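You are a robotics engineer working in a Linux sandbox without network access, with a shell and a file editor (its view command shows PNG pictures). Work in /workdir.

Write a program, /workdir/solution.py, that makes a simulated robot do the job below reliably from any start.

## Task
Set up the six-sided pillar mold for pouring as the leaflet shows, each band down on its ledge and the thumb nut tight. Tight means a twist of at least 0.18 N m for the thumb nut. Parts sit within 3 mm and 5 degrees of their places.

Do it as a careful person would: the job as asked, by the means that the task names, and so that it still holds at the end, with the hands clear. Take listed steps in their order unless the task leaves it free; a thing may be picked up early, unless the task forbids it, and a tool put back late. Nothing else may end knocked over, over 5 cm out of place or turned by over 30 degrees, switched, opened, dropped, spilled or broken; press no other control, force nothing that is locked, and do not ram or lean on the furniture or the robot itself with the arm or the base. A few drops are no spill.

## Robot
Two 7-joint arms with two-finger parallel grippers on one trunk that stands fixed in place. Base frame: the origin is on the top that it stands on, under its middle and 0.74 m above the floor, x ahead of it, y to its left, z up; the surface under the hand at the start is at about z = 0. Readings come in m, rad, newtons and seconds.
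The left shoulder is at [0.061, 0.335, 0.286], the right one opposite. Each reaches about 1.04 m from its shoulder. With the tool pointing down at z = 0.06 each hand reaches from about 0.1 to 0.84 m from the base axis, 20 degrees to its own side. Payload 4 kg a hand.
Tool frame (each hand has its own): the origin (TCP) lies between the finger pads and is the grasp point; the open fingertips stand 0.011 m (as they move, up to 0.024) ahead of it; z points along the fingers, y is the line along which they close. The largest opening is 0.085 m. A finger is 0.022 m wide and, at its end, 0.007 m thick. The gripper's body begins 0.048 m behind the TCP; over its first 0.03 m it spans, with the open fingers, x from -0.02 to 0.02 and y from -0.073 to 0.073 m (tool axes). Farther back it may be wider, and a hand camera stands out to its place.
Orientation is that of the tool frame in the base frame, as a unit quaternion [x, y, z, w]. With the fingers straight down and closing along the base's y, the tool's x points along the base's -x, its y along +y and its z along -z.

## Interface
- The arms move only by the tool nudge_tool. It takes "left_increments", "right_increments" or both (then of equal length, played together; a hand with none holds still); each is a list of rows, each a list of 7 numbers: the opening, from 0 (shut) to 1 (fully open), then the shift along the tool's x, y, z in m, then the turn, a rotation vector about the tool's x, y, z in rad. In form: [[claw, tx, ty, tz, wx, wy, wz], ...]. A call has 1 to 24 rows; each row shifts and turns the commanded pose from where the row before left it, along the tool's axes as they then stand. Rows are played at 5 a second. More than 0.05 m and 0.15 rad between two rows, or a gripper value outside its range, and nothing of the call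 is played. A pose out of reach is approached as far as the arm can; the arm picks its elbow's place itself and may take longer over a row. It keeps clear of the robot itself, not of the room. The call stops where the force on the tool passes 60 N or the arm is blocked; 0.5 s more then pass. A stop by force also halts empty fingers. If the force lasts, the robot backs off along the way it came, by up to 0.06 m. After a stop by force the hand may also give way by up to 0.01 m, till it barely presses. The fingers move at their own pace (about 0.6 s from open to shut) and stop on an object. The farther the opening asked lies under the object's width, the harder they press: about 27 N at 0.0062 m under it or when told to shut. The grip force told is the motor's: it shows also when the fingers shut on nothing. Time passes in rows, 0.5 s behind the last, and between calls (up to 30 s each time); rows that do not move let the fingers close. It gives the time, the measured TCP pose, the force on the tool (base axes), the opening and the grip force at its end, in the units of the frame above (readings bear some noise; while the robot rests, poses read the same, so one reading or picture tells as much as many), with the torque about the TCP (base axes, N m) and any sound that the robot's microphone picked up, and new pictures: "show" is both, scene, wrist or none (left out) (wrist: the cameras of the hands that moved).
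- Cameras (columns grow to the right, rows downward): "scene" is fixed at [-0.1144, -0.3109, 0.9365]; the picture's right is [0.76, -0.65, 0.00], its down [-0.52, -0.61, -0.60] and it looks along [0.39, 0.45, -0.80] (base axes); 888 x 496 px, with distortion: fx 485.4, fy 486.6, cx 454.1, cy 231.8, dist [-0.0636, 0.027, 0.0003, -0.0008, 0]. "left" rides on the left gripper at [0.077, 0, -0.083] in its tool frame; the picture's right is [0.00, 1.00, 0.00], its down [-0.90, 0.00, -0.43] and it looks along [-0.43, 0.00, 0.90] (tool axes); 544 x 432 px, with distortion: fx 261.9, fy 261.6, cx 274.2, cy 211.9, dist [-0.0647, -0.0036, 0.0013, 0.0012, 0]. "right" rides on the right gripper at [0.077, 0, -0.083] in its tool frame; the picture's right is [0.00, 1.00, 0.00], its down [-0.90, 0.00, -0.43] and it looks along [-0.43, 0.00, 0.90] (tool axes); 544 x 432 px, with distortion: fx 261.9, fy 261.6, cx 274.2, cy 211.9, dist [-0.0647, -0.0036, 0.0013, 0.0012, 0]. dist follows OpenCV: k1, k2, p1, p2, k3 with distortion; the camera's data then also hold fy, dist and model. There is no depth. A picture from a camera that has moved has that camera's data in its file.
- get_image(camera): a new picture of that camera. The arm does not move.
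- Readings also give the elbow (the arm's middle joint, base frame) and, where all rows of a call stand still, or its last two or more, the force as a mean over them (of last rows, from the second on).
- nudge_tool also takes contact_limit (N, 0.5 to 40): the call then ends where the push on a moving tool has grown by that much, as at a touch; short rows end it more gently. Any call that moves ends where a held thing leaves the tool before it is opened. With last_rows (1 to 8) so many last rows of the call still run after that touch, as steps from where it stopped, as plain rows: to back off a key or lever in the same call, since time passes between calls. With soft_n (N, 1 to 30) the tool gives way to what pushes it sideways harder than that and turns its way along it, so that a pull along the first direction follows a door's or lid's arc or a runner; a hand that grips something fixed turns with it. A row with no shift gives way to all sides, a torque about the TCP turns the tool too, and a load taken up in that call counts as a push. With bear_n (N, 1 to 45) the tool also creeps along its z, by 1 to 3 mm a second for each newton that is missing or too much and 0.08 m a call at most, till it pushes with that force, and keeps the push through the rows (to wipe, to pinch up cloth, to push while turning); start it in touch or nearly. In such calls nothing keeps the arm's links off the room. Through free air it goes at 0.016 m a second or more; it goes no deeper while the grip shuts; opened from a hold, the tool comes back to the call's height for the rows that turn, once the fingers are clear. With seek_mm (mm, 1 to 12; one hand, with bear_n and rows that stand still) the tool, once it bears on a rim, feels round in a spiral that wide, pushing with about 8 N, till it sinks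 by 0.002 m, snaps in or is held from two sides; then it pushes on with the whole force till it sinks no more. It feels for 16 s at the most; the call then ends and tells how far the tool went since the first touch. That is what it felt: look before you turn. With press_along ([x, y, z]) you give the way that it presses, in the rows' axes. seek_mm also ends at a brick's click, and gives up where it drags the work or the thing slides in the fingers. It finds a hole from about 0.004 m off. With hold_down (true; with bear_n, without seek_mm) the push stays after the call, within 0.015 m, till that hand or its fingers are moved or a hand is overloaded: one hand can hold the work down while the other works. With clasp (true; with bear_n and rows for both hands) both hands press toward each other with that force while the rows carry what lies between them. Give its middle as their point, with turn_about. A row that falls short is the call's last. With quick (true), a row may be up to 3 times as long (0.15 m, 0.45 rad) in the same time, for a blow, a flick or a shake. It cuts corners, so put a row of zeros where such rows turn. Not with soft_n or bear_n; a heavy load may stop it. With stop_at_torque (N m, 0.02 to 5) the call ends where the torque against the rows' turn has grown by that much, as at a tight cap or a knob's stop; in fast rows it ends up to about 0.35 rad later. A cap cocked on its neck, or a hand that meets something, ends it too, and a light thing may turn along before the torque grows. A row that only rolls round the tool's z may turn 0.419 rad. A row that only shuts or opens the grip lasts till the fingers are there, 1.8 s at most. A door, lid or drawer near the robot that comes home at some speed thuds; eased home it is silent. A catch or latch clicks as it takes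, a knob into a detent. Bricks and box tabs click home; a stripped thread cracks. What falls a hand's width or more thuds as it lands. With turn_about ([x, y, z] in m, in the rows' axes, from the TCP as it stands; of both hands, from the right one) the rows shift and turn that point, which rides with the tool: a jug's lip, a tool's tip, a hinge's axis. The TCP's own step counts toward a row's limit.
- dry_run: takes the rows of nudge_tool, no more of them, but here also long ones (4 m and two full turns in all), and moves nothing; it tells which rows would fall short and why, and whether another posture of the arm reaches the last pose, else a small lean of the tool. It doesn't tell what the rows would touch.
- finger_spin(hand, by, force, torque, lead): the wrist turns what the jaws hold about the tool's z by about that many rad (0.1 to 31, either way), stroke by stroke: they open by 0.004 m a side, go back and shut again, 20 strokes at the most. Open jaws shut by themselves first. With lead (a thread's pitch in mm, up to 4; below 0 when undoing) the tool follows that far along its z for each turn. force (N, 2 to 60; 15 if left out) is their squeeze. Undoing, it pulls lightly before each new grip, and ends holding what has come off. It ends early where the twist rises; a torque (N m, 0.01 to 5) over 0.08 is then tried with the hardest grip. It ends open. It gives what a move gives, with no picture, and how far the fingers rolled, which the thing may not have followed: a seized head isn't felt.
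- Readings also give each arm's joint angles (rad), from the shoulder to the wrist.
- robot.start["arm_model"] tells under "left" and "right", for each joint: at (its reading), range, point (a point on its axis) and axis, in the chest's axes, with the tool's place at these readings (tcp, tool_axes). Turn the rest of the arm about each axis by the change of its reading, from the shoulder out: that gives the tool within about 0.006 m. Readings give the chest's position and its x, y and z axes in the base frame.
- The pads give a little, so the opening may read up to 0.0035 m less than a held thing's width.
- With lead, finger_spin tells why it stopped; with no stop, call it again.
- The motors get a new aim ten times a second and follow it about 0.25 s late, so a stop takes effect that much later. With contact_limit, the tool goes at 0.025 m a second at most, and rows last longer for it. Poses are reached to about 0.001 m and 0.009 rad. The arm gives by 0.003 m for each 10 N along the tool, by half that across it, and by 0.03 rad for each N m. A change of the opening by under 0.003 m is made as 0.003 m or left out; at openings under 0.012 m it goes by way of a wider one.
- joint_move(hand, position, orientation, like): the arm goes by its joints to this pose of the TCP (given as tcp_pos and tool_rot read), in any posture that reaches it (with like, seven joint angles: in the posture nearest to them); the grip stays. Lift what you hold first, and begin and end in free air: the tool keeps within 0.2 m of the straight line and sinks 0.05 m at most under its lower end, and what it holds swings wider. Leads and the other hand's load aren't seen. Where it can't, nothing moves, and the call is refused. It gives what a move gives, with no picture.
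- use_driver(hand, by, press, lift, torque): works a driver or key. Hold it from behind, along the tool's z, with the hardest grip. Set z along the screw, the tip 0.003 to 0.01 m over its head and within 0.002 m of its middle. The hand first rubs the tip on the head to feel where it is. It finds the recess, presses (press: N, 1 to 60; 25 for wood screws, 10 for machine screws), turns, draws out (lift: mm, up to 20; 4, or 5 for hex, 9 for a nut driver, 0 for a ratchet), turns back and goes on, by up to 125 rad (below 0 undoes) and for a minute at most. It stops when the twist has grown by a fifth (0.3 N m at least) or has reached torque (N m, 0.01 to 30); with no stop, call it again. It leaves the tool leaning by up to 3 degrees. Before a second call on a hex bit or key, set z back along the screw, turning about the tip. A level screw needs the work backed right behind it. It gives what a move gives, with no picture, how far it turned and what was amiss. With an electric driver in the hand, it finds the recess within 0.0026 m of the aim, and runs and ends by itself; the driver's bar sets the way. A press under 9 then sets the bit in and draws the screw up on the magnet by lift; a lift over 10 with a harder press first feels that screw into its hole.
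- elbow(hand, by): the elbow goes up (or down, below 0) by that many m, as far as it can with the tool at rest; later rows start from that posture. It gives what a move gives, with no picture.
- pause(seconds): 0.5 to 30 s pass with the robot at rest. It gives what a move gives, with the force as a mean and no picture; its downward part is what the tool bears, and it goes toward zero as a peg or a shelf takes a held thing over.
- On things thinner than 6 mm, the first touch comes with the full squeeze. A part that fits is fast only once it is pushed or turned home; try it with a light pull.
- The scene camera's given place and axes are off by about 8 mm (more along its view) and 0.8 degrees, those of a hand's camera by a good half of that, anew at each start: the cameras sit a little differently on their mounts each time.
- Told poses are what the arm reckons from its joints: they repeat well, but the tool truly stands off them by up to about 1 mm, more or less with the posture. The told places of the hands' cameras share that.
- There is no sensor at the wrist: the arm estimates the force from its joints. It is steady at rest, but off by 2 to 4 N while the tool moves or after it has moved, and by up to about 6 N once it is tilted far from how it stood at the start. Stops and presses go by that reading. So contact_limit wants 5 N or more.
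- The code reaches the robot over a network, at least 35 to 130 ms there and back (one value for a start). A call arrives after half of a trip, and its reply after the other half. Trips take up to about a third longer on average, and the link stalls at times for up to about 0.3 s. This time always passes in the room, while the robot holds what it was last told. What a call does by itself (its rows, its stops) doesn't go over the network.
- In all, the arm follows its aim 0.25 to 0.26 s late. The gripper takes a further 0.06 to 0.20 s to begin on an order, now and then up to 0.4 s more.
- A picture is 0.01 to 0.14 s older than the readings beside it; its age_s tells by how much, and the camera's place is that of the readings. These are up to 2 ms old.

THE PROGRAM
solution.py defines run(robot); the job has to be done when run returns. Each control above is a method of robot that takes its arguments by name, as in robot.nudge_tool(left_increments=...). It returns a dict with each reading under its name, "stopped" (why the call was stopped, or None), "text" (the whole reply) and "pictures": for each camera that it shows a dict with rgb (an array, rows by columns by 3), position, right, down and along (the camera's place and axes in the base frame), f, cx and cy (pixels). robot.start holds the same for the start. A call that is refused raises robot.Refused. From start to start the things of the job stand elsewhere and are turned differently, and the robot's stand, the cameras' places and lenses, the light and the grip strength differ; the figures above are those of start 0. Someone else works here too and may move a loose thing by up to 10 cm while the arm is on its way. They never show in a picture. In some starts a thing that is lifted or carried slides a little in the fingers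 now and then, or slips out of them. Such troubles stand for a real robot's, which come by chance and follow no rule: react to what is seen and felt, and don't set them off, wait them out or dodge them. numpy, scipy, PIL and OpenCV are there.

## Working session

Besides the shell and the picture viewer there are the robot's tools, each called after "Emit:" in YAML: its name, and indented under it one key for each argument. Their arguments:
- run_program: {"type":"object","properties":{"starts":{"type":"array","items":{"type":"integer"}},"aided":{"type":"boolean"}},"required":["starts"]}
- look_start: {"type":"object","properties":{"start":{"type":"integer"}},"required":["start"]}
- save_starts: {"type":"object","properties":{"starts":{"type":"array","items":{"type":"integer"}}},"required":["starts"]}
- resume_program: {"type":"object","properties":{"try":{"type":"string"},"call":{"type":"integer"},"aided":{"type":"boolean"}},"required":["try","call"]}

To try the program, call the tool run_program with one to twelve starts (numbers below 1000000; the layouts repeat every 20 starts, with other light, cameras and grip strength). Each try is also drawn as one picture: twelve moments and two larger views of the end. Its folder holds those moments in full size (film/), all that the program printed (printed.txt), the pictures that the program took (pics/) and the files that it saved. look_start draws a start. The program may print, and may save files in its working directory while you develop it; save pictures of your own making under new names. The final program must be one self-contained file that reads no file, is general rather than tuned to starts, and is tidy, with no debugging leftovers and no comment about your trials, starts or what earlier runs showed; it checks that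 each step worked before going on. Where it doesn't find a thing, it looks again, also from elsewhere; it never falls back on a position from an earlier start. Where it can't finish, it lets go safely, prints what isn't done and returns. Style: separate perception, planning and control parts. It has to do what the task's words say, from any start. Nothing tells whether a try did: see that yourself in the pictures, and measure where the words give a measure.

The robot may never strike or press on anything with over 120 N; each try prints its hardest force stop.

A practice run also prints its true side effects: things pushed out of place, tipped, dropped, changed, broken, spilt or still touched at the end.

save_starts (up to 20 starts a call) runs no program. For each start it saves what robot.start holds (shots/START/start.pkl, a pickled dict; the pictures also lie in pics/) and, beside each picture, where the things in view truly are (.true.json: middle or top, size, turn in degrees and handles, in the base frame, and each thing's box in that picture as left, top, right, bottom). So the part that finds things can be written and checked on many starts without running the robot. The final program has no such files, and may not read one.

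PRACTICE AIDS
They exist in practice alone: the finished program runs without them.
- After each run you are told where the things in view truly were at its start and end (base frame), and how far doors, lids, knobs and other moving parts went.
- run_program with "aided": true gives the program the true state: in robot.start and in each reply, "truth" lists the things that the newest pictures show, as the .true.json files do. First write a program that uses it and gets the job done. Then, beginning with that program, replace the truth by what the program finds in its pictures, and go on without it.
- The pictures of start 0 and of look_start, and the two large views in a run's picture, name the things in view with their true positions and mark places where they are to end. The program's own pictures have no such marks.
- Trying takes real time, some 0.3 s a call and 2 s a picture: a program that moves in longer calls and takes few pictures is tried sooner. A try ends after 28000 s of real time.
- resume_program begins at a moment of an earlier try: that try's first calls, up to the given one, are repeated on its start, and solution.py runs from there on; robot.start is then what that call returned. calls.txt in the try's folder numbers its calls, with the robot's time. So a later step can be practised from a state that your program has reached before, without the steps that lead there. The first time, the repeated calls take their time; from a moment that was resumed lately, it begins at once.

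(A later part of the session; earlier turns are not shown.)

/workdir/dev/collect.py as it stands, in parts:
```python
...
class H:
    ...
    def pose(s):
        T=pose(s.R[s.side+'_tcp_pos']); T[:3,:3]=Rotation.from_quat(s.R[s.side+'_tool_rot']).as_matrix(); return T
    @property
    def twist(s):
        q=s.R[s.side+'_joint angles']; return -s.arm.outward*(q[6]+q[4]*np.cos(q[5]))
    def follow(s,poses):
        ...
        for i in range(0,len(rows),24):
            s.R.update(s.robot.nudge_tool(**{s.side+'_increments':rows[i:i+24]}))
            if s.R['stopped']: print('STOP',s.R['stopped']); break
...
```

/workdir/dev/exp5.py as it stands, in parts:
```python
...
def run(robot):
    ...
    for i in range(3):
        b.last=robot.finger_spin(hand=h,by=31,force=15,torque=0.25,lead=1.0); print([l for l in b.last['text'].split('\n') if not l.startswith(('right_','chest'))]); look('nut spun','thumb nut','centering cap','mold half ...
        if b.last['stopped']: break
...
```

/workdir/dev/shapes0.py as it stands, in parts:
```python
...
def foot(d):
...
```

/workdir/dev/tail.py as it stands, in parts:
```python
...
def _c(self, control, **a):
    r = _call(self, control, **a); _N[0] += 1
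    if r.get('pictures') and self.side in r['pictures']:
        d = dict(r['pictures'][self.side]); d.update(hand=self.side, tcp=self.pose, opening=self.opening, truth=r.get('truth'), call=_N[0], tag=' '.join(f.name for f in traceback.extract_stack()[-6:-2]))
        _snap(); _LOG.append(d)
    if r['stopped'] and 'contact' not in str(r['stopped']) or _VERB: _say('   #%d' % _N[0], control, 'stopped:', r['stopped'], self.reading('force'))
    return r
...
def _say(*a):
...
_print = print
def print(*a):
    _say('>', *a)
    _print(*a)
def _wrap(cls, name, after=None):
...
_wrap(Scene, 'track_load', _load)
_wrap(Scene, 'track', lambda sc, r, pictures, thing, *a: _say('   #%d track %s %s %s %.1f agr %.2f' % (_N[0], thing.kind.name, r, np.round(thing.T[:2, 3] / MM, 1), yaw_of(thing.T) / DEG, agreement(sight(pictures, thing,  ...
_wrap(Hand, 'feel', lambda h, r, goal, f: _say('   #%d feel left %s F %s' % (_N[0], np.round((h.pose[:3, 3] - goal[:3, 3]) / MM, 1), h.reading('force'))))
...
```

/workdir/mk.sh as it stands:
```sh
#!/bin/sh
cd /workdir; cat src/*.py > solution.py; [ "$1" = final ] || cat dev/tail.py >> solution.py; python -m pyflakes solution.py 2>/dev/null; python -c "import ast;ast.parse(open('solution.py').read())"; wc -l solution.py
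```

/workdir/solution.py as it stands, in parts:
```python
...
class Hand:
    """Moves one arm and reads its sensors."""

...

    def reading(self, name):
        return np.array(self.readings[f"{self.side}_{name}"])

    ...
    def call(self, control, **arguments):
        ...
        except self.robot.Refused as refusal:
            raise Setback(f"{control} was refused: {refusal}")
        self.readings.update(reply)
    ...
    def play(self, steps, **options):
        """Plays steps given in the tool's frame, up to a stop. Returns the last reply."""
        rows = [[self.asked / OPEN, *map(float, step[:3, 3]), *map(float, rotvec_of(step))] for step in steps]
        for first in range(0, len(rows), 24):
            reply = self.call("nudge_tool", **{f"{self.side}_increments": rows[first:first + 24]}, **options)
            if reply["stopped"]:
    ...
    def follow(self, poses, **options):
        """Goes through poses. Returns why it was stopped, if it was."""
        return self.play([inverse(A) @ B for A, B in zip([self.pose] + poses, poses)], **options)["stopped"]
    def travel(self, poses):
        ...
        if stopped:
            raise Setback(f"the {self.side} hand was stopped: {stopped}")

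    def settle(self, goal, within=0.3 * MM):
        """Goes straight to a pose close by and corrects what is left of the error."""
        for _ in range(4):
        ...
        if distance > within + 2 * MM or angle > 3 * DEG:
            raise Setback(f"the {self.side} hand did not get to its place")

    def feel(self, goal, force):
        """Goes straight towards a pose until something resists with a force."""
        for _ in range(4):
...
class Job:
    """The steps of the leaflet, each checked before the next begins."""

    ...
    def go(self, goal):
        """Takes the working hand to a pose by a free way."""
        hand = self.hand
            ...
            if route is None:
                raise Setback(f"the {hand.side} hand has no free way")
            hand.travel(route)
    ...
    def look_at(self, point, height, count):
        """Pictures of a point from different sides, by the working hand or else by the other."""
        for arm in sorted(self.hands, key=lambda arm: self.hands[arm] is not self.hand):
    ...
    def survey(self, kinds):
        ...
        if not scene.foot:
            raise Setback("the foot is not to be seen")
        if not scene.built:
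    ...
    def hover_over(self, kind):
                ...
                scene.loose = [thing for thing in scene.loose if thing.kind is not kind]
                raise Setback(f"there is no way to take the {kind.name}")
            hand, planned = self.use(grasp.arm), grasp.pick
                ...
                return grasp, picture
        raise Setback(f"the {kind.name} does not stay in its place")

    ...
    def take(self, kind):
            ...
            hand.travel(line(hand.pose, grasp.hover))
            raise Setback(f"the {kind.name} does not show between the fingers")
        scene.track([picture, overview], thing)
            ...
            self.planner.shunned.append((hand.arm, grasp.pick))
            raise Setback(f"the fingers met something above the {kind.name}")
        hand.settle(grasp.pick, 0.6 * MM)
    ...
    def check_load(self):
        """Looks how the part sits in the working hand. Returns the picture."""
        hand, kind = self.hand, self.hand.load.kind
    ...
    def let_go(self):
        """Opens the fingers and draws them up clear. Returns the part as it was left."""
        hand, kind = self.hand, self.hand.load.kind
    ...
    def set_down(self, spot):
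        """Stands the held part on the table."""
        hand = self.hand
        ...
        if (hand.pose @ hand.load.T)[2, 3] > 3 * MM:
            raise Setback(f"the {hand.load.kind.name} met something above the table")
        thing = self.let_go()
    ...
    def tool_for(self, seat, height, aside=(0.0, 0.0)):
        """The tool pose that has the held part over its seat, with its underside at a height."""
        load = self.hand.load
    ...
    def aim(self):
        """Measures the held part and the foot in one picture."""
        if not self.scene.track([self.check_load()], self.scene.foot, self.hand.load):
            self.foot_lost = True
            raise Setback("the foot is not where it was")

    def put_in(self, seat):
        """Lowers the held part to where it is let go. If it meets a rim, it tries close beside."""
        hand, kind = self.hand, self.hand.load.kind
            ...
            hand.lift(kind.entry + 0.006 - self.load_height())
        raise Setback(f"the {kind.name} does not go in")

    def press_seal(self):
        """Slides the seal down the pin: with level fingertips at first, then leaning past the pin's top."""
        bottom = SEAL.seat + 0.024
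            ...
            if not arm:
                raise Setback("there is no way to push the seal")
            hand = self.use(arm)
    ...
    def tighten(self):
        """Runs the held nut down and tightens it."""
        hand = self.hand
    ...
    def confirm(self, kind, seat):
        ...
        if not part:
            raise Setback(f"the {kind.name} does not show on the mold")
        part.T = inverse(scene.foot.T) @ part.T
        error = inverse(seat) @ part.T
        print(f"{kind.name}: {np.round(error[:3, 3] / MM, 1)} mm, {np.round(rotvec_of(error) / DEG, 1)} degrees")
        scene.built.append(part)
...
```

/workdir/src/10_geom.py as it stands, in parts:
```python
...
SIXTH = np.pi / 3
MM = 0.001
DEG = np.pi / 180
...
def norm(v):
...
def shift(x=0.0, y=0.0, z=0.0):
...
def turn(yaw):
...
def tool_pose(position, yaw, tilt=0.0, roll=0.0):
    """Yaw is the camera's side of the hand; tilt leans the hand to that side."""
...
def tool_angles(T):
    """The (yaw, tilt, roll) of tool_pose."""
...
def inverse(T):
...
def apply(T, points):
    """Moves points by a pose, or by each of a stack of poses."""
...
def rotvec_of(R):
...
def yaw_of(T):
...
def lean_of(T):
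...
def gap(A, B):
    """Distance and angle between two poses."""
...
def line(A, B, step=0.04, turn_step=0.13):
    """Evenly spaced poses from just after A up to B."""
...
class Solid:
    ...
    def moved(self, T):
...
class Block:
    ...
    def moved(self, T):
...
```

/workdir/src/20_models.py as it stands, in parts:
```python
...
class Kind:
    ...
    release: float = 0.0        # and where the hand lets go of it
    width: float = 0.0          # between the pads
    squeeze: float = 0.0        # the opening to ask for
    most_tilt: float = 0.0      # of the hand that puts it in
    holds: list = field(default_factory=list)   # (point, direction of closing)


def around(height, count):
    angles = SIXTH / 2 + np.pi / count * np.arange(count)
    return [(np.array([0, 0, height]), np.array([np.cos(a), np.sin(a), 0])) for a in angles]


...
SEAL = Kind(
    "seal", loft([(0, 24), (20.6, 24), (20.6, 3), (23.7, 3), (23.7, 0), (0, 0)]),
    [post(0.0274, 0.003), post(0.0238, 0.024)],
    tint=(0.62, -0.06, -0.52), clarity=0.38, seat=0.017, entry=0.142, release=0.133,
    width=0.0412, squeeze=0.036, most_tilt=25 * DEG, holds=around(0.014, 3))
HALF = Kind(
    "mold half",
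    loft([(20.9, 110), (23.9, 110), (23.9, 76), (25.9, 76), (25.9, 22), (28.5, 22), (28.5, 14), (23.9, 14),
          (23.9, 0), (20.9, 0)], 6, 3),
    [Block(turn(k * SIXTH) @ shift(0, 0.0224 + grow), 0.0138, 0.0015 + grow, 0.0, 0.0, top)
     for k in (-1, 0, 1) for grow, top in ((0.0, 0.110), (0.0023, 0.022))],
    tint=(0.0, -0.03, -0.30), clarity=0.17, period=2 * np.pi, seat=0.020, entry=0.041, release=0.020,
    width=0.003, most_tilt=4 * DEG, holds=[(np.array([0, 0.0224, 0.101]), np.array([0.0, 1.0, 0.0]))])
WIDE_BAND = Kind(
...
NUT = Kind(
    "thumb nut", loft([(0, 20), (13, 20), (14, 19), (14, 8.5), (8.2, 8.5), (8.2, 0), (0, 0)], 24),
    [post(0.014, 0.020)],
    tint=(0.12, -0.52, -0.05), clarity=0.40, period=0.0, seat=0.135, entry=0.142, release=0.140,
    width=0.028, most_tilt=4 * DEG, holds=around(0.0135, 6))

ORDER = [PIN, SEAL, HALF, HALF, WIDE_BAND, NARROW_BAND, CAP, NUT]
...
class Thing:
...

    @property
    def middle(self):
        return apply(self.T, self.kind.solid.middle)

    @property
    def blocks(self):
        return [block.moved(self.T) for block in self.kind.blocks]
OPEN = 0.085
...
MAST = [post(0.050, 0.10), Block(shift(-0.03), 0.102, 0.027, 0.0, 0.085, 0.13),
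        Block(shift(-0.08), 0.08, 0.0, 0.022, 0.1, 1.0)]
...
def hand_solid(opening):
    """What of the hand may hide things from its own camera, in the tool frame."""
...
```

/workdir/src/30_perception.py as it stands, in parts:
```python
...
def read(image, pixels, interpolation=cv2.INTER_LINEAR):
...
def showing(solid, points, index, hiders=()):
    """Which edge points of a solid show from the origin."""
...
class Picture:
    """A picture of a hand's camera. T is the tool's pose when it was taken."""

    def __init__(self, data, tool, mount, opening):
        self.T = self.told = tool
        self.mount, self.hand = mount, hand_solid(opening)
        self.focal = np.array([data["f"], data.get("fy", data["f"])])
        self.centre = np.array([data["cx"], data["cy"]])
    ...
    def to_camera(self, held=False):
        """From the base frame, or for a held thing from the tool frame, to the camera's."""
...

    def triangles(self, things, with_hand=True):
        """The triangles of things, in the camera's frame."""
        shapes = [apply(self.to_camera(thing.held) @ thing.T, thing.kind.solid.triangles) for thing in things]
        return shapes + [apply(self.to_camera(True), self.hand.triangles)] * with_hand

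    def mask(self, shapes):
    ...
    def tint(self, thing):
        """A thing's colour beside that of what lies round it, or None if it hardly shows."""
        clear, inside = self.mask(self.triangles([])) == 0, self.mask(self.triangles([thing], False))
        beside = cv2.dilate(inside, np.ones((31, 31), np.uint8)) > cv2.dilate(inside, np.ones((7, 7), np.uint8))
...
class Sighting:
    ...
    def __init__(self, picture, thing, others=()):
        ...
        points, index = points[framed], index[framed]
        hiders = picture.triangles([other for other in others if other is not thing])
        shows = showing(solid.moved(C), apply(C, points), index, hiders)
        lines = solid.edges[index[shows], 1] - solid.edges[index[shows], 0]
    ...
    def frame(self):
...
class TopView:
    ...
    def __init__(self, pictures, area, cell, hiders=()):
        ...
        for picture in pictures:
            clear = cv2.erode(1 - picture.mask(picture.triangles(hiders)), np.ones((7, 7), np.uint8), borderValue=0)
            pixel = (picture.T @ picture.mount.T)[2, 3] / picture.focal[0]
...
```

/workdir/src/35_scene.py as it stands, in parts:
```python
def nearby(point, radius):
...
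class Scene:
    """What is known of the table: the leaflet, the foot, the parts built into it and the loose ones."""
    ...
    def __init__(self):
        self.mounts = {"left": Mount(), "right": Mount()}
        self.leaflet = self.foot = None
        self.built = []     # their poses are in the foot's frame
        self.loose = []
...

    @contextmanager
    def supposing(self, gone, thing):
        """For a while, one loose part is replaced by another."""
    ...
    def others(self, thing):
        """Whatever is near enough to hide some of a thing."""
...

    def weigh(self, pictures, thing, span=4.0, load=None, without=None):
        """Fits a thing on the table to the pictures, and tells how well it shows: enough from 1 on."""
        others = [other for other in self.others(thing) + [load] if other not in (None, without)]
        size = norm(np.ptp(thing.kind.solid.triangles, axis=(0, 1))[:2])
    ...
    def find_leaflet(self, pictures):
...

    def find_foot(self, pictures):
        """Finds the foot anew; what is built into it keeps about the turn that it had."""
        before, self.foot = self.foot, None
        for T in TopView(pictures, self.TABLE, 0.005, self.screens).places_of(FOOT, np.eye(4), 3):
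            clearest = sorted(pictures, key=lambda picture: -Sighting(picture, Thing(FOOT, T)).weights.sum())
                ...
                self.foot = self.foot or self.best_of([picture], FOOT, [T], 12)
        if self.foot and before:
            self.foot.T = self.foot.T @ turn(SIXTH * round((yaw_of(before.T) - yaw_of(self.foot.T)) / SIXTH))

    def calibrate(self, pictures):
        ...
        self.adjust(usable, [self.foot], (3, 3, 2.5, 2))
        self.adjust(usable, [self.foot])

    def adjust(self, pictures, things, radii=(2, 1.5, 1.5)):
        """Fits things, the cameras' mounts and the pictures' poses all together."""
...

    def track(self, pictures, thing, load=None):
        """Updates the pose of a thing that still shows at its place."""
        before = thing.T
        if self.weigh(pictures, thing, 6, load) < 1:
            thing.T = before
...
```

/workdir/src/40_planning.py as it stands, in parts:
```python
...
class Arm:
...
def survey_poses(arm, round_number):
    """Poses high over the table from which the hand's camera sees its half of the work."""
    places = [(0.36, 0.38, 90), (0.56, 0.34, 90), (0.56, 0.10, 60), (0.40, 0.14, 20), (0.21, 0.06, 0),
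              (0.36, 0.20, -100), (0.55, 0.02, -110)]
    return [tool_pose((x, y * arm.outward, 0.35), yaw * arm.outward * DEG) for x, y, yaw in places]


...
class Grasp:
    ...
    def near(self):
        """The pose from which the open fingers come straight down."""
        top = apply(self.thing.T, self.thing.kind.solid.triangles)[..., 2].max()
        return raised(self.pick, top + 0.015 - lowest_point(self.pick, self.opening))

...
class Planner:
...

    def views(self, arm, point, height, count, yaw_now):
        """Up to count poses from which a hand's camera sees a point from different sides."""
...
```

```bash
cd /workdir && cat > src/50_control.py <<'E'


# ======================================================================================
# Control
# ======================================================================================

CLOSE_BESIDE = np.array([(0.0, 0.0)] + [(radius * np.cos(a), radius * np.sin(a))
                                        for radius in (0.001, 0.002) for a in np.array([0, 3, 1, 4, 2, 5]) * SIXTH])


class Setback(Exception):
    """A move did not work out. The job goes on from what the cameras then show."""


class Hand:
    """Moves one arm and reads its sensors."""

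    def __init__(self, robot, readings, arm, mount):
        self.robot, self.readings, self.arm, self.mount = robot, readings, arm, mount
        self.side = arm.side
        self.asked = OPEN   # the opening that the rows carry
        self.load = None

    def reading(self, name):
        return np.array(self.readings[f"{self.side}_{name}"])

    @property
    def pose(self):
        return pose(self.reading("tcp_pos"), Rotation.from_quat(self.reading("tool_rot")).as_rotvec())

    @property
    def opening(self):
        return float(self.reading("opening"))

    @property
    def twist(self):
        joints = self.reading("joint angles")
        return -self.arm.outward * (joints[6] + joints[4] * np.cos(joints[5]))

    @property
    def load_height(self):
        return (self.pose @ self.load.T)[2, 3]

    def call(self, control, **arguments):
        try:
            reply = getattr(self.robot, control)(**arguments)
        except self.robot.Refused as refusal:
            raise Setback(f"{control} was refused: {refusal}")
        self.readings.update(reply)
        return reply

    def play(self, steps, **options):
        """Plays steps given in the tool's frame, up to a stop. Returns the last reply."""
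        rows = [[self.asked / OPEN, *map(float, step[:3, 3]), *map(float, rotvec_of(step))] for step in steps]
        for first in range(0, len(rows), 24):
            reply = self.call("nudge_tool", **{f"{self.side}_increments": rows[first:first + 24]}, **options)
            if reply["stopped"]:
                break
        return reply

    def follow(self, poses, **options):
        """Goes through poses. Returns why it was stopped, if it was."""
        return self.play([inverse(A) @ B for A, B in zip([self.pose] + poses, poses)], **options)["stopped"]

    def travel(self, poses):
        stopped = self.follow(poses)
        if stopped:
            raise Setback(f"the {self.side} hand was stopped: {stopped}")

    def settle(self, goal, within=0.3 * MM):
        """Goes straight to a pose close by and corrects what is left of the error."""
        for _ in range(4):
            distance, angle = gap(self.pose, goal)
            if distance + 0.08 * angle < within + 0.15 * MM:
                break
            self.travel(line(self.pose, goal, 0.025, 0.1))
        distance, angle = gap(self.pose, goal)
        if distance > within + 2 * MM or angle > 3 * DEG:
            raise Setback(f"the {self.side} hand did not get to its place")

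    def feel(self, goal, force):
        """Goes straight towards a pose until something resists with a force."""
        for _ in range(4):
            before = self.pose
            stopped = self.follow(line(before, goal, 0.005, 0.05), contact_limit=force)
            if not stopped or gap(before, self.pose)[0] < 2.5 * MM or gap(self.pose, goal)[0] < 3.5 * MM:
                break

    def bear_down(self, force, circling=0.0):
        """Presses straight down with a force, and meanwhile goes round a small level circle."""
        turns = np.linspace(0, 4 * np.pi, 13)
        path = [shift(circling * np.cos(a), circling * np.sin(a)) @ self.pose for a in turns] + [self.pose]
        self.follow(path, bear_n=force, press_along=[float(x) for x in -self.pose[2, :3]])

    def lift(self, height):
        if height > 0:
            self.follow(line(self.pose, raised(self.pose, height), 0.015))

    def grip(self, opening):
        self.asked = opening
        self.play([np.eye(4)] * 2)

    def raise_elbow(self):
        if norm(self.arm.elbow(self.pose) - self.reading("elbow")) > 0.1:
            self.call("elbow", hand=self.side, by=0.3)

    def look(self):
        reply = self.play([np.eye(4)], show="wrist")
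        return Picture(reply["pictures"][self.side], self.pose, self.mount, self.opening, self.load)

    def torque_at_rest(self):
        """About the upright, once the tool stands still."""
        self.call("pause", seconds=0.6)
        return self.reading("torque")[2]


class Crew:
    """Both hands, of which one works while the other waits out of the way, and their cameras."""

    def __init__(self, robot):
        self.scene, readings = Scene(), dict(robot.start)
        arms = [Arm(robot.start, side) for side in ("left", "right")]
        self.hands = {arm: Hand(robot, readings, arm, self.scene.mounts[arm.side]) for arm in arms}
        self.planner = Planner(arms, self.scene)
        self.hand = None
        self.surveys = 0

    @property
    def holder(self):
        return next((hand for hand in self.hands.values() if hand.load), None)

    def go(self, goal):
        """Takes the working hand to a pose by a free way."""
        hand = self.hand
        other, = [each for each in self.hands.values() if each is not hand]
        blocks = self.planner.obstacles(hand.arm) + other.arm.blocks(other.pose, other.reading("elbow"))
        route = plan_route(hand.arm, hand.pose, hand.twist, goal, max(hand.opening, hand.asked), blocks, hand.load)
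        try:
            if route is None:
                raise Setback(f"the {hand.side} hand has no free way")
            hand.travel(route)
            hand.raise_elbow()
            hand.settle(goal, 3 * MM)
        except Setback:
            self.planner.shunned.append((hand.arm, goal))
            raise

    def back_off(self):
        """Draws the working hand straight up, clear of all parts."""
        hand = self.hand
        if hand:
            if not hand.load and hand.opening < STRADDLE:
                hand.grip(STRADDLE)
            hand.lift(HEADROOM - lowest_point(hand.pose, hand.opening, hand.load))
            if not hand.load:
                hand.asked = OPEN

    def park(self):
        if self.hand:
            self.go(self.hand.arm.rest)
            self.hand = None

    def use(self, arm):
        if self.hand is not self.hands[arm]:
            self.park()
        self.hand = self.hands[arm]
        return self.hand

    def get_ready(self):
        for hand in self.hands.values():
            hand.lift(0.35 - hand.pose[2, 3])
        for hand in sorted(self.hands.values(), key=lambda hand: -abs(hand.pose[1, 3])):
            self.use(hand.arm)
        self.park()

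    def look_from(self, arm, poses):
        pictures = []
        for T in poses:
            self.use(arm)
            self.go(T)
            pictures.append(self.hand.look())
        return pictures

    def look_at(self, point, height, count):
        """Pictures of a point from different sides, by the working hand or else by the other."""
        arms = sorted(self.hands, key=lambda arm: self.hands[arm] is not self.hand)
        views = {arm: self.planner.views(arm, point, height, count, tool_angles(self.hands[arm].pose)[0])
                 for arm in arms}
        arm = max(arms, key=lambda arm: len(views[arm]))
        return self.look_from(arm, views[arm])

    def look_round(self):
        """Pictures of the whole table, each time from other places."""
        self.surveys += 1
        return [picture for arm in self.hands for picture in self.look_from(arm, survey_poses(arm, self.surveys - 1))]


class Job(Crew):
    """The steps of the leaflet, each checked before the next begins."""

    MOVES = 30              # allowed for each step
    TWIST_ASKED = 0.3       # N m; the task wants 0.18

    def __init__(self, robot):
        super().__init__(robot)
        self.placed = None      # the seat of a part that was left on the mold but is not yet checked
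        self.lost = None        # (kind, where it was last seen)
        self.refusals = 0       # how often the held part did not go in

    def run(self):
        try:
            self.get_ready()
            for step, kind in enumerate(ORDER):
                self.build_in(kind, step)
        except Setback as setback:
            print(f"Giving up: {setback}.")
        finally:
            self.withdraw()
        left = ORDER[len(self.scene.built):]
        print("Not done: " + ", ".join(kind.name for kind in left) if left else "The mold is set up.")

    def build_in(self, kind, step):
        for _ in range(self.MOVES):
            try:
                self.next_move(kind)
            except Setback as setback:
                print(f"Setback: {setback}.")
                self.back_off()
            if len(self.scene.built) > step:
                return
        raise Setback(f"the {kind.name} could not be built in")

    def next_move(self, kind):
        """Makes the one move that brings a step forward from the state that it is in."""
        if not self.scene.foot:
            self.survey()
        elif self.holder:
            self.deliver(self.use(self.holder.arm))
        elif self.placed is not None:
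            self.inspect(kind)
        elif self.lost:
            self.search()
        elif self.scene.loose_of(kind):
            self.take(kind)
        else:
            self.survey()

    def withdraw(self):
        """Puts down what is still held and takes the hands away."""
        for _ in range(4):
            try:
                if self.holder:
                    self.use(self.holder.arm)
                    self.set_down(self.planner.any_spot(self.hand.arm, self.hand.load))
                return self.park()
            except Setback:
                self.back_off()

    # ---- Finding things ----

    def survey(self):
        """Looks over the whole table for the leaflet, the foot and the parts that are still loose."""
        scene = self.scene
        pictures = self.look_round()
        if not scene.leaflet:
            scene.find_leaflet(pictures)
        scene.find_foot(pictures)
        if not scene.foot:
            raise Setback("the foot is not to be seen")
        wanted, scene.loose = ORDER[len(scene.built) + bool(self.holder or self.placed is not None):], []
        if scene.calibrated:
            return scene.find_parts(pictures, wanted)
        for arm in reversed(self.hands):
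            pictures += self.look_from(arm, self.planner.views(arm, scene.foot.middle, 0.2, 3, 0.0))
        scene.calibrate(pictures)
        scene.find_parts(pictures, wanted)
        scene.adjust(pictures, [scene.foot] + [thing for thing in scene.loose if thing.kind is not HALF])

    def lose(self, kind, point, message):
        self.lost = kind, point
        raise Setback(message)

    def search(self):
        """Looks for a lost part round the place where it was last seen, and else everywhere."""
        (kind, point), self.lost, scene = self.lost, None, self.scene
        pictures = self.look_at(point * (1, 1, 0), 0.26, 3)
        if pictures and not scene.find_parts(pictures, [kind], nearby(point, 0.2)):
            return
        if kind is ORDER[len(scene.built)] and norm((point - scene.foot.middle)[:2]) < 0.05:
            pictures = self.look_at_mold()
            for seat in self.planner.seats(kind)[:6 if kind is HALF else 1]:
                if scene.find_on_mold(pictures, kind, seat):
                    self.placed = seat
                    return
        self.survey()

    def look_at_mold(self):
        return self.look_at(apply(self.scene.foot.T, (0, 0, 0.07)), 0.19, 2)

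    # ---- Taking a part ----

    def hover_over(self, kind):
        """Brings a hand over a loose part of this kind. Returns the grasp for it as it now lies, and the picture."""
        scene = self.scene
        for _ in range(4):
            grasp = self.planner.grasp_for(scene.loose_of(kind))
            if not grasp:
                scene.loose = [thing for thing in scene.loose if thing.kind is not kind]
                raise Setback(f"there is no way to take the {kind.name}")
            hand, planned = self.use(grasp.arm), grasp.pick
            self.go(grasp.hover)
            picture = hand.look()
            if not scene.look_for([picture], grasp.thing):
                scene.loose.remove(grasp.thing)
                self.lose(kind, grasp.thing.middle, f"the {kind.name} is not where it was")
            scene.check_round(picture, grasp.thing)
            if np.all(np.less(gap(planned, grasp.pick), (0.008, 8 * DEG))) and self.planner.approach(grasp) < np.inf:
                return grasp, picture
        raise Setback(f"the {kind.name} does not stay in its place")

    def take(self, kind):
        grasp, overview = self.hover_over(kind)
        hand, thing, scene = self.hand, grasp.thing, self.scene
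        hand.asked = grasp.opening
        hand.travel(line(hand.pose, grasp.near, 0.03))
        picture = hand.look()
        if not scene.track([picture], thing):
            raise Setback(f"the {kind.name} does not show between the fingers")
        scene.track([picture, overview], thing)
        hand.settle(grasp.near)
        hand.feel(grasp.pick, 10)
        if hand.pose[2, 3] > grasp.pick[2, 3] + 2.5 * MM:
            self.planner.shunned.append((hand.arm, grasp.pick))
            raise Setback(f"the fingers met something above the {kind.name}")
        hand.settle(grasp.pick, 0.6 * MM)
        x, _, z = (inverse(hand.pose) @ grasp.pick)[:3, 3]
        hand.grip(kind.squeeze)
        scene.loose.remove(thing)
        hand.load, self.refusals = Thing(kind, shift(x, 0, z) @ grasp.hold, held=True), 0
        hand.lift(0.03)
        self.check_load()

    def check_load(self):
        """Looks how the part sits in the working hand. Returns the picture."""
        hand, load = self.hand, self.hand.load
        picture = hand.look()
        if not (hand.opening > load.kind.least_opening and self.scene.track_load(picture, load)):
            hand.load = None
            self.lose(load.kind, apply(hand.pose, load.middle), f"the {load.kind.name} is not in the hand")
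        return picture

    def let_go(self):
        """Opens the fingers and draws them up clear. Returns the part as it was left."""
        hand, kind = self.hand, self.hand.load.kind
        thing, hand.load = Thing(kind, hand.pose @ hand.load.T), None
        hand.grip(let_go_opening(kind))
        top = max(each.top for each in [thing] + self.scene.mold if norm((each.middle - thing.middle)[:2]) < 0.04)
        hand.lift(top + 0.015 - lowest_point(hand.pose, hand.opening))
        hand.asked = OPEN
        return thing

    def set_down(self, spot):
        """Stands the held part on the table."""
        hand = self.hand
        self.go(raised(spot, 0.03) @ inverse(hand.load.T))
        self.check_load()
        hand.settle(raised(spot, 0.008) @ inverse(hand.load.T))
        hand.feel(raised(spot, -0.002) @ inverse(hand.load.T), 8)
        if hand.load_height > 5 * MM:
            self.planner.shunned.append((hand.arm, hand.pose))
            raise Setback(f"the {hand.load.kind.name} met something above the table")
        thing = self.let_go()
        self.scene.loose.append(Thing(thing.kind, shift(*thing.T[:2, 3]) @ turn(yaw_of(thing.T))))

    # ---- Putting a part in ----

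    def deliver(self, hand):
        """Puts the held part in, or sets it down to take it anew if that cannot be done as it is held."""
        kind = hand.load.kind
        if hand.opening <= kind.least_opening:
            self.check_load()
        _, seat = self.planner.seat_for(hand.arm, hand.load)
        if seat is None or self.refusals:
            _, spot = self.planner.spot_for(hand.arm, hand.load)
            return self.set_down(self.planner.any_spot(hand.arm, hand.load) if spot is None else spot)
        self.put_in(seat)
        self.placed = seat
        if kind is NUT:
            self.tighten()
        self.let_go()
        if kind is SEAL:
            self.press_seal()

    def tool_for(self, seat, height, aside=(0.0, 0.0)):
        """The tool pose that has the held part over its seat, with its underside at a height."""
        load = self.hand.load
        return self.scene.foot.T @ seat @ shift(*aside, height - load.kind.seat) @ inverse(load.T)

    def aim(self):
        """Measures the held part and the foot in one picture."""
        if not self.scene.track([self.check_load()], self.scene.foot, self.hand.load):
            self.scene.forget_foot()
            raise Setback("the foot is not where it was")

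    def put_in(self, seat):
        """Lowers the held part to where it is let go. If it meets a rim, it tries close beside."""
        hand, kind = self.hand, self.hand.load.kind
        outward = np.array([0.0, 0.004 if kind is HALF else 0.0])   # a half passes the seal's top at a distance
        self.go(self.tool_for(seat, self.planner.over_mold(kind), outward))
        self.aim()
        hand.settle(self.tool_for(seat, self.planner.over_mold(kind), outward), 0.8 * MM)
        for aside in CLOSE_BESIDE:
            hand.feel(self.tool_for(seat, kind.entry + 0.007, outward), 10)
            self.aim()
            hand.settle(self.tool_for(seat, kind.entry + 0.005, outward + aside))
            if kind is HALF:
                hand.feel(self.tool_for(seat, 0.0355, outward + aside), 10)
                if hand.load_height < 0.038:
                    hand.feel(self.tool_for(seat, 0.0345, 0.15 * outward + aside), 10)
            if kind is not HALF or hand.load_height < 0.038:
                hand.feel(self.tool_for(seat, kind.release - 0.002, 0.08 * outward + aside), kind.push)
            if hand.load_height < kind.release + kind.slack:
                return
            print(f"The {kind.name} stopped {(hand.load_height - kind.release) / MM:.1f} mm high.")
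            hand.lift(kind.entry + 0.007 - hand.load_height)
        self.refusals += 1
        raise Setback(f"the {kind.name} does not go in")

    def press_seal(self):
        """Slides the seal down the pin: with level fingertips at first, then leaning past the pin's top."""
        home = SEAL.seat + 0.024
        for tilts, top, end in (((0.0,), 0.168, 0.105), ((-30 * DEG, 30 * DEG), 0.112, home)):
            arm, R = self.planner.push_on_seal(tilts, (top, end))
            if not arm:
                raise Setback("there is no way to push the seal")
            hand = self.use(arm)
            self.go(raised(self.planner.fingers_on_pin(R, 0.168), 0.02))
            self.scene.track([hand.look()], self.scene.foot)
            hand.grip(STRADDLE)
            hand.settle(self.planner.fingers_on_pin(R, 0.172))
            goal = self.planner.fingers_on_pin(R, end)
            for force in (25, 32, 40, 45):
                hand.follow(line(hand.pose, raised(goal, -0.003), 0.004), contact_limit=min(force, 40))
                print(f"seal push: {(hand.pose[2, 3] - goal[2, 3]) / MM:.1f} mm left", hand.reading("force"))
                if end == home and hand.pose[2, 3] < goal[2, 3] + 0.015:
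                    hand.bear_down(force, 0.8 * MM)
                    print(f"seal bear: {(hand.pose[2, 3] - goal[2, 3]) / MM:.1f} mm left", hand.reading("force"))
                if hand.pose[2, 3] < goal[2, 3] + 3 * MM:
                    break
            hand.travel(line(hand.pose, self.planner.fingers_on_pin(R, 0.18), 0.02))
            hand.asked = OPEN

    def tighten(self):
        """Runs the held nut down and tightens it."""
        hand = self.hand
        for _ in range(6):
            reply = hand.call("finger_spin", hand=hand.side, by=31, force=15, torque=self.TWIST_ASKED, lead=0.8)
            print("spin", reply["stopped"], hand.pose[2, 3], hand.opening)
            if reply["stopped"]:
                break
        free = hand.torque_at_rest()
        hand.grip(0.0)
        gripped = hand.torque_at_rest()
        for _ in range(4):
            hand.play([turn(0.05)] * 4)
            print("twist", free, gripped, hand.torque_at_rest())

    def inspect(self, kind):
        """Checks by sight that the part left on the mold sits in its place, and counts it as built in."""
        scene, seat = self.scene, self.placed
        part = scene.find_on_mold(self.look_at_mold(), kind, seat)
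        if not part:
            self.placed = None
            self.lose(kind, scene.foot.middle, f"the {kind.name} does not show on the mold")
        error = inverse(scene.foot.T @ seat) @ part.T
        print(f"{kind.name}: {np.round(error[:3, 3] / MM, 1)} mm, {np.round(rotvec_of(error) / DEG, 1)} degrees")
        if error[2, 3] < kind.tolerance and lean_of(error) < 4 * DEG:
            self.placed = None
            scene.built.append(Thing(kind, seat @ shift(*error[:2, 3]) @ turn(yaw_of(error))))
        elif kind is SEAL:
            self.press_seal()
        else:
            self.placed = None
            scene.loose.append(part)
            raise Setback(f"the {kind.name} is not seated")


def run(robot):
    Job(robot).run()
E
python - <<'E'
import re
s=open('/workdir/src/20_models.py').read()
s=s.replace("""    width: float = 0.0          # between the pads
""","""    push: float = 12.0          # the force at which lowering it ends
    slack: float = 0.005        # how far over the release height that may be
    tolerance: float = 0.0025   # how far over its seat the cameras may then see it
    width: float = 0.0          # between the pads
""")
s=s.replace("""    holds: list = field(default_factory=list)   # (point, direction of closing)
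""","""    holds: list = field(default_factory=list)   # (point, direction of closing)

    @property
    def least_opening(self):
        \"\"\"The fingers are empty if they read less.\"\"\"
        return max(0.4 * self.width, self.width - 0.0045)
""")
s=s.replace("width=0.0412, squeeze=0.036,","push=20.0, width=0.0412, squeeze=0.036,")
s=s.replace("    width=0.003, most_tilt=4 * DEG, holds=[(np","    slack=0.0045, tolerance=0.0045, width=0.003, most_tilt=4 * DEG,\n    holds=[(np")
s=s.replace("    width=0.028, most_tilt","    slack=0.0015, width=0.028, most_tilt")
s=s.replace("""    @property
    def blocks(self):""","""    @property
    def top(self):
        return apply(self.T, self.kind.solid.triangles)[..., 2].max()

    @property
    def blocks(self):""")
open('/workdir/src/20_models.py','w').write(s)

s=open('/workdir/src/30_perception.py').read()
s=s.replace("""    def __init__(self, data, tool, mount, opening):
        self.T = self.told = tool
        self.mount, self.hand = mount, hand_solid(opening)
""","""    def __init__(self, data, tool, mount, opening, load=None):
        self.T = self.told = tool
        self.mount, self.hand, self.load = mount, hand_solid(opening), load
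""")
s=s.replace("""    def triangles(self, things, with_hand=True):
        \"\"\"The triangles of things, in the camera's frame.\"\"\"
        shapes = [apply(self.to_camera(thing.held) @ thing.T, thing.kind.solid.triangles) for thing in things]
        return shapes + [apply(self.to_camera(True), self.hand.triangles)] * with_hand
""","""    def triangles(self, thing):
        return apply(self.to_camera(thing.held) @ thing.T, thing.kind.solid.triangles)

    def hiders(self, things=(), but=None):
        \"\"\"The triangles of things, of the hand and of its load, in the camera's frame.\"\"\"
        shapes = [self.triangles(thing) for thing in [*things, self.load] if thing not in (None, but)]
        return shapes + [apply(self.to_camera(True), self.hand.triangles)]
""")
s=s.replace("self.mask(self.triangles([])) == 0, self.mask(self.triangles([thing], False))","self.mask(self.hiders()) == 0, self.mask([self.triangles(thing)])")
s=s.replace("""        hiders = picture.triangles([other for other in others if other is not thing])
        shows = showing(solid.moved(C), apply(C, points), index, hiders)""","""        shows = showing(solid.moved(C), apply(C, points), index, picture.hiders(others, thing))""")
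s=s.replace("picture.mask(picture.triangles(hiders))","picture.mask(picture.hiders(hiders))")
open('/workdir/src/30_perception.py','w').write(s)

s=open('/workdir/src/35_scene.py').read()
s=s.replace("""        self.leaflet = self.foot = None
""","""        self.calibrated = False
        self.leaflet = self.foot = None
        self.foot_yaw = 0.0
""")
s=s.replace("""    @contextmanager
""","""    def loose_of(self, kind):
        return [thing for thing in self.loose if thing.kind is kind]

    @contextmanager
""")
s=s.replace("span=4.0, load=None, without=None)","span=4.0, without=None)").replace("[other for other in self.others(thing) + [load] if other not in (None, without)]","[other for other in self.others(thing) if other is not without]")
s=s.replace("""    def find_foot(self, pictures):
        \"\"\"Finds the foot anew; what is built into it keeps about the turn that it had.\"\"\"
        before, self.foot = self.foot, None
""","""    def forget_foot(self):
        if self.foot:
            self.foot_yaw, self.foot = yaw_of(self.foot.T), None

    def find_foot(self, pictures):
        \"\"\"Finds the foot anew; what is built into it keeps about the turn that it had.\"\"\"
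        self.forget_foot()
""")
s=s.replace("""        if self.foot and before:
            self.foot.T = self.foot.T @ turn(SIXTH * round((yaw_of(before.T) - yaw_of(self.foot.T)) / SIXTH))""","""        if self.foot:
            self.foot.T = self.foot.T @ turn(SIXTH * round((self.foot_yaw - yaw_of(self.foot.T)) / SIXTH))""")
s=s.replace("""        self.adjust(usable, [self.foot])
""","""        self.adjust(usable, [self.foot])
        self.calibrated = True
""")
s=s.replace("def track(self, pictures, thing, load=None):","def track(self, pictures, thing):").replace("thing, 6, load) < 1","thing, 6) < 1")
open('/workdir/src/35_scene.py','w').write(s)

s=open('/workdir/src/40_planning.py').read()
s=s.replace("""    \"\"\"Poses high over the table from which the hand's camera sees its half of the work.\"\"\"
""","""    \"\"\"Poses high over the table from which the hand's camera sees its half of the work; others each round.\"\"\"
""")
s=s.replace("""    return [tool_pose((x, y * arm.outward, 0.35), yaw * arm.outward * DEG) for x, y, yaw in places]
""","""    dx, dy, turned = ((0, 0, 0), (-0.04, 0.06, -25), (0.03, 0.03, 20), (-0.02, -0.04, 10))[round_number % 4]
    poses = [tool_pose((x + dx, (y + dy) * arm.outward, 0.35), (yaw + turned) * arm.outward * DEG)
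             for x, y, yaw in places]
    return [T for T in map(arm.eased, poses) if hand_clearance(arm, T, OPEN, MAST)[0] > 0.02]
""")
s=s.replace("""        top = apply(self.thing.T, self.thing.kind.solid.triangles)[..., 2].max()
        return raised(self.pick, top + 0.015""","""        return raised(self.pick, self.thing.top + 0.015""")
s=s.replace("""    def views(self, arm""","""    def any_spot(self, arm, load):
        \"\"\"The easiest place to stand a held part on the table.\"\"\"
        options = [shift(*spot) @ turn(yaw) for spot in self.spots(load)[:12] for yaw in np.arange(6) * SIXTH]
        return min(options, key=lambda T: self.effort(arm, [T @ inverse(load.T)]))

    def views(self, arm""")
open('/workdir/src/40_planning.py','w').write(s)
s=open('/workdir/src/50_control.py').read()
s=s.replace("self.scene.track([self.check_load()], self.scene.foot, self.hand.load)","self.scene.track([self.check_load()], self.scene.foot)")
open('/workdir/src/50_control.py','w').write(s)
s=open('/workdir/dev/tail.py').read()
s=s.replace(" + [x for x in a if x]","")
s=s.replace("""def print(*a):
    _say('>', *a)
    _print(*a)""","""def print(*a):
    _say('> #%d' % _N[0], *a)
    if str(a[0])[0].isupper(): _print('#%d' % _N[0], ' '.join(map(str, a))[:150])""")
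s=s.replace("if r['stopped'] and 'contact' not in str(r['stopped']) or _VERB","if r['stopped'] and 'as much as was asked' not in str(r['stopped']) or _VERB")
s=s.replace("""    if r.get('pictures') and self.side""","""    if control == 'finger_spin': _say(r['text'][:400].replace('\\n', ' | '))
    if r.get('pictures') and self.side""")
s=s.replace("d.update(hand=self.side,","d.update(loaded=bool(self.load), hand=self.side,")
open('/workdir/dev/tail.py','w').write(s)
E
./mk.sh; python - <<'E'
exec(open('/workdir/dev/load.py').read())
st=pickle.load(open(glob.glob('/workdir/shots/0/start.pkl')[0],'rb'))
for side in ('left','right'):
    a=Arm(st,side); print([len(survey_poses(a,i)) for i in range(4)], [np.round(a.strain(np.array(survey_poses(a,i))),2) for i in range(4)])
E
```

```text
1778 solution.py
[7, 7, 7, 7] [array([0.75, 0.82, 0.87, 0.76, 0.75, 0.75, 0.92]), array([0.75, 0.79, 0.81, 0.75, 0.76, 0.75, 0.84]), array([0.75, 0.85, 0.89, 0.77, 0.75, 0.75, 0.93]), array([0.75, 0.81, 0.87, 0.76, 0.75, 0.75, 0.93])]
[7, 7, 7, 7] [array([0.75, 0.82, 0.87, 0.76, 0.75, 0.75, 0.91]), array([0.75, 0.79, 0.81, 0.75, 0.76, 0.75, 0.83]), array([0.75, 0.85, 0.89, 0.76, 0.75, 0.75, 0.93]), array([0.75, 0.8 , 0.87, 0.76, 0.75, 0.75, 0.92])]
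```

Emit:
run_program:
  starts: [122,123,124]
  aided: true

```text
start 122: the program ran to its end; ended at 788 s after 369 calls; force stops 0; side effects: none; picture: runs/019_start122/film.png
truly, at the start (base frame, m): mold foot middle [0.393, 0.024, 0.015], turned -71.0 degrees; wick pin middle [0.404, 0.206, 0.064], turned 93.0 degrees; mold seal middle [0.313, 0.289, 0.012], turned -161.0 degrees; mold half middle [0.262, 0.11, 0.055], turned 84.0 degrees; mold half middle [0.334, 0.446, 0.055], turned 71.0 degrees; wide band middle [0.246, -0.013, 0.008], turned 2.0 degrees; narrow band middle [0.111, -0.028, 0.008], turned -36.0 degrees; centering cap middle [0.474, -0.166, 0.008], turned 177.0 degrees; thumb nut middle [0.151, 0.102, 0.01], turned 83.0 degrees; leaflet middle [0.613, 0.158, 0.133], turned -93.0 degrees
truly, at the end (base frame, m): mold foot middle [0.393, 0.024, 0.015], turned -72.0 degrees; wick pin middle [0.393, 0.024, 0.078], turned -14.0 degrees; mold half middle [0.38, 0.02, 0.075], turned 108.0 degrees; mold half middle [0.407, 0.028, 0.075], turned -72.0 degrees; wide band middle [0.393, 0.024, 0.05], turned 108.0 degrees; narrow band middle [0.394, 0.024, 0.104], turned -12.0 degrees; centering cap middle [0.393, 0.024, 0.127], turned 168.0 degrees; thumb nut middle [0.393, 0.024, 0.145], turned -41.0 degrees
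#257 Setback: the narrow band does not show between the fingers.
#369 The mold is set up.

start 123: the program ran to its end; ended at 829 s after 390 calls; force stops 0; side effects: none; picture: runs/019_start123/film.png
truly, at the start (base frame, m): mold foot middle [0.394, -0.104, 0.015], turned 76.0 degrees; wick pin middle [0.185, -0.013, 0.064], turned 44.0 degrees; mold seal middle [0.403, 0.112, 0.012], turned -1.0 degrees; mold half middle [0.395, 0.035, 0.055], turned 127.0 degrees; mold half middle [0.217, 0.1, 0.055], turned -159.0 degrees; wide band middle [0.27, -0.354, 0.008], turned -8.0 degrees; narrow band middle [0.299, -0.247, 0.008], turned 98.0 degrees; centering cap middle [0.179, -0.208, 0.008], turned 161.0 degrees; thumb nut middle [0.267, -0.172, 0.01], turned -167.0 degrees; leaflet middle [0.605, -0.046, 0.133], turned -88.0 degrees
truly, at the end (base frame, m): mold foot middle [0.394, -0.104, 0.015], turned 76.0 degrees; wick pin middle [0.394, -0.104, 0.078], turned -47.0 degrees; mold half middle [0.404, -0.094, 0.075], turned -45.0 degrees; mold half middle [0.384, -0.114, 0.075], turned 135.0 degrees; wide band middle [0.394, -0.104, 0.05], turned 15.0 degrees; narrow band middle [0.394, -0.104, 0.104], turned -165.0 degrees; centering cap middle [0.394, -0.104, 0.127], turned -165.0 degrees; thumb nut middle [0.394, -0.104, 0.145], turned 106.0 degrees
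#315 Setback: the thumb nut does not show between the fingers.
#320 Setback: the thumb nut does not show between the fingers.
#325 Setback: the thumb nut does not show between the fingers.
#330 Setback: the thumb nut does not show between the fingers.
#335 Setback: the thumb nut does not show between the fingers.
#340 Setback: the thumb nut does not show between the fingers.
#345 Setback: the thumb nut does not show between the fingers.
#390 The mold is set up.

start 124: the program ran to its end; ended at 803 s after 386 calls; force stops 0; side effects: none; picture: runs/019_start124/film.png
truly, at the start (base frame, m): mold foot middle [0.373, 0.02, 0.015], turned 83.0 degrees; wick pin middle [0.155, 0.057, 0.064], turned 76.0 degrees; mold seal middle [0.39, -0.172, 0.012], turned -148.0 degrees; mold half middle [0.163, -0.162, 0.055], turned -125.0 degrees; mold half middle [0.252, -0.077, 0.055], turned 69.0 degrees; wide band middle [0.637, -0.081, 0.008], turned 115.0 degrees; narrow band middle [0.679, -0.205, 0.008], turned -32.0 degrees; centering cap middle [0.629, 0.085, 0.008], turned -73.0 degrees; thumb nut middle [0.723, 0.079, 0.01], turned -23.0 degrees; leaflet middle [0.469, 0.246, 0.133], turned -1.0 degrees
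truly, at the end (base frame, m): mold foot middle [0.373, 0.02, 0.015], turned 83.0 degrees; mold half middle [0.387, 0.018, 0.075], turned -99.0 degrees; mold half middle [0.359, 0.022, 0.075], turned 81.0 degrees; wide band middle [0.373, 0.02, 0.05], turned -158.0 degrees; narrow band middle [0.373, 0.02, 0.104], turned 81.0 degrees; centering cap middle [0.373, 0.02, 0.127], turned -99.0 degrees; thumb nut middle [0.373, 0.02, 0.145], turned 125.0 degrees; pillar candle middle [0.33, 0.79, 0.211], turned 114.0 degrees; fall candle middle [0.292, 0.585, 0.084], turned 9.0 degrees; fall candle middle [0.434, 0.587, 0.084], turned -6.0 degrees; pillar candle middle [0.44, 0.79, 0.196], turned -50.0 degrees; fall candle middle [0.15, 0.588, 0.084], turned -8.0 degrees; fall candle middle [0.576, 0.585, 0.084], turned 0.0 degrees; pillar candle middle [0.55, 0.79, 0.181], turned -130.0 degrees; display riser middle [0.505, 0.79, 0.088], turned 0.0 degrees
#119 The seal stopped 5.2 mm high.
#156 Setback: the right hand was stopped: stopped in row 2 (right hand): the held thing left the tool; the commanded pose is now the measured one.
#386 The mold is set up.
```

```bash
cd /workdir; for n in 122 123 124; do echo == $n; grep -E "^>|stopped" runs/019_start$n/log.txt | grep -v "thumb nut does not" | cut -c1-170; done; grep -A0 "time_s" runs/019_start122/log.txt | tail -1 | cut -c1-600
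```

```text
== 122
> #87 wick pin: [-0.  -0.1  1.7] mm, [ 0.1 -0.2  0. ] degrees
> #123 seal push: 44.8 mm left [0.8 0.1 0.5]
> #124 seal push: 4.0 mm left [-1.2  1.  13.8]
> #125 seal push: -3.5 mm left [ 1.1  0.5 11.7]
> #136 seal push: 8.3 mm left [-6.6 -2.2 30.1]
> #137 seal bear: 7.9 mm left [-5.9 -1.2 24.3]
> #138 seal push: 6.7 mm left [-11.6  -3.2  45.8]
> #139 seal bear: -0.5 mm left [-5.   2.6 15. ]
> #144 seal: [-0.2 -0.5  1.1] mm, [0.  0.4 0.2] degrees
> #183 mold half: [-0.1  0.1  0.5] mm, [ 0.1 -0.5  0. ] degrees
> #221 mold half: [0.2 0.5 0.7] mm, [ 0.1 -0.2 -0.1] degrees
> #253 wide band: [ 0.1 -0.4 -1. ] mm, [-0.2  0.   0.6] degrees
> #257 Setback: the narrow band does not show between the fingers.
> #287 narrow band: [0.  0.1 0.1] mm, [-0.6 -0.9 -0.3] degrees
> #319 centering cap: [-0.1 -0.   1.1] mm, [-0.2  0.2  0.6] degrees
> #348 spin None 0.1688 0.0412
> #349 spin None 0.1679 0.0412
   #350 finger_spin stopped: the twist at the wrist rose to the torque asked for [-4.2  3.7  0.9]
> #350 spin the twist at the wrist rose to the torque asked for 0.1674 0.0412
> #355 twist 0.24 0.24 0.41
> #357 twist 0.24 0.24 0.5
> #359 twist 0.24 0.24 0.32
> #361 twist 0.24 0.24 0.27
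> #368 thumb nut: [-0.4  0.1  0.9] mm, [ 0.1 -0.3 -0.4] degrees
> #369 The mold is set up.
== 123
> #88 wick pin: [-0.4 -0.4 -0.3] mm, [ 0.2 -0.1 -0.6] degrees
> #125 seal push: 43.9 mm left [-0.1  1.7  0.2]
> #126 seal push: 2.3 mm left [-1.4 -0.7 10.8]
> #137 seal push: 2.1 mm left [-0.3  1.2  8.5]
> #138 seal bear: -1.2 mm left [-6.   7.2 25.1]
> #143 seal: [-0.9  0.5 -0.7] mm, [-0.   1.2 -0.4] degrees
> #175 mold half: [-0.5 -0.1 -0.3] mm, [-0.1  0.3  0.4] degrees
> #208 mold half: [0.4 1.2 0.1] mm, [ 0.5 -0.1  0.1] degrees
> #243 wide band: [-0.6 -0.2 -0.1] mm, [-0.2  0.3 -0.4] degrees
> #277 narrow band: [-0.7 -0.4 -0.1] mm, [0.2 0.5 0.1] degrees
> #311 centering cap: [-0.3 -0.   1.4] mm, [ 0.2 -0.3  0.1] degrees
> #370 spin None 0.1681 0.0412
> #371 spin None 0.1686 0.0412
   #372 finger_spin stopped: the twist at the wrist rose to the torque asked for [ 1.   1.8 -0.8]
> #372 spin the twist at the wrist rose to the torque asked for 0.1694 0.0412
> #377 twist 0.02 0.02 0.25
> #379 twist 0.02 0.02 0.3
> #381 twist 0.02 0.02 0.32
> #383 twist 0.02 0.02 0.22
> #389 thumb nut: [0.4 0.1 0.8] mm, [ 0.5  0.3 -0. ] degrees
> #390 The mold is set up.
== 124
> #90 wick pin: [-0.2  0.1  0.5] mm, [0.1 0.1 0.3] degrees
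> #119 The seal stopped 5.2 mm high.
> #139 seal push: 44.4 mm left [-0.4  0.   0.7]
> #140 seal push: 4.9 mm left [-1.6  1.4 16.2]
> #141 seal push: -3.2 mm left [-2.2  1.  15.9]
> #152 seal push: 8.4 mm left [-4.6 -3.6 27.2]
> #153 seal bear: 7.9 mm left [-5.2 -4.5 25.5]
> #154 seal push: 6.6 mm left [-6.4 -6.6 45. ]
> #155 seal bear: -1.2 mm left [-5.  -3.8 33. ]
   #156 nudge_tool stopped: stopped in row 2 (right hand): the held thing left the tool; the commanded pose is now the measured one [ 0.3 -0.2  1.8]
> #156 Setback: the right hand was stopped: stopped in row 2 (right hand): the held thing left the tool; the commanded pose is now the measured one.
> #162 seal: [ 0.1  0.1 -0.6] mm, [1.3 0.5 0. ] degrees
> #200 mold half: [ 0.1 -0.3  0.9] mm, [-0.1  0.1 -0.2] degrees
> #236 mold half: [0.7 0.8 0.4] mm, [ 0.4 -0.3 -0.2] degrees
> #270 wide band: [-0.3  0.3 -0.5] mm, [ 0.2  0.6 -0. ] degrees
> #302 narrow band: [ 0.1 -0.4  0.4] mm, [-0.4 -0.4 -0.2] degrees
> #338 centering cap: [ 0.4 -0.1  1.4] mm, [0.2 0.3 0.1] degrees
> #364 spin None 0.1684 0.0416
> #365 spin None 0.1681 0.0416
   #366 finger_spin stopped: the twist at the wrist rose to the torque asked for [ 0.5 -0.8 -0.8]
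> #366 spin the twist at the wrist rose to the torque asked for 0.1679 0.0412
> #371 twist 0.04 0.06 0.29
> #373 twist 0.04 0.06 0.24
> #375 twist 0.04 0.06 0.46
> #377 twist 0.04 0.06 0.19
> #384 thumb nut: [-0.1 -0.2  0.7] mm, [-0.2 -0.2  0.8] degrees
> #386 The mold is set up.
time_s: 751.8 | left_tcp_pos: [0.3484, 0.51, 0.4197] | left_tool_rot: [0.969, 0.248, 0.002, 0.001] | left_force: [0.7, -0.1, -0.5] | left_mean force: [0.74, -0.16, -0.59] | left_torque: [-0.06, 0.04, 0.02] | left_opening: 0.0852 | left_finger_force: 0.2 | left_joint angles: [0.297, 0.059, 0.941, 1.459, -0.052, 1.644, 0.138] | left_elbow: [0.091, 0.3291, 0.7058] | right_tcp_pos: [0.3924, 0.0233, 0.1674] | right_tool_rot
```

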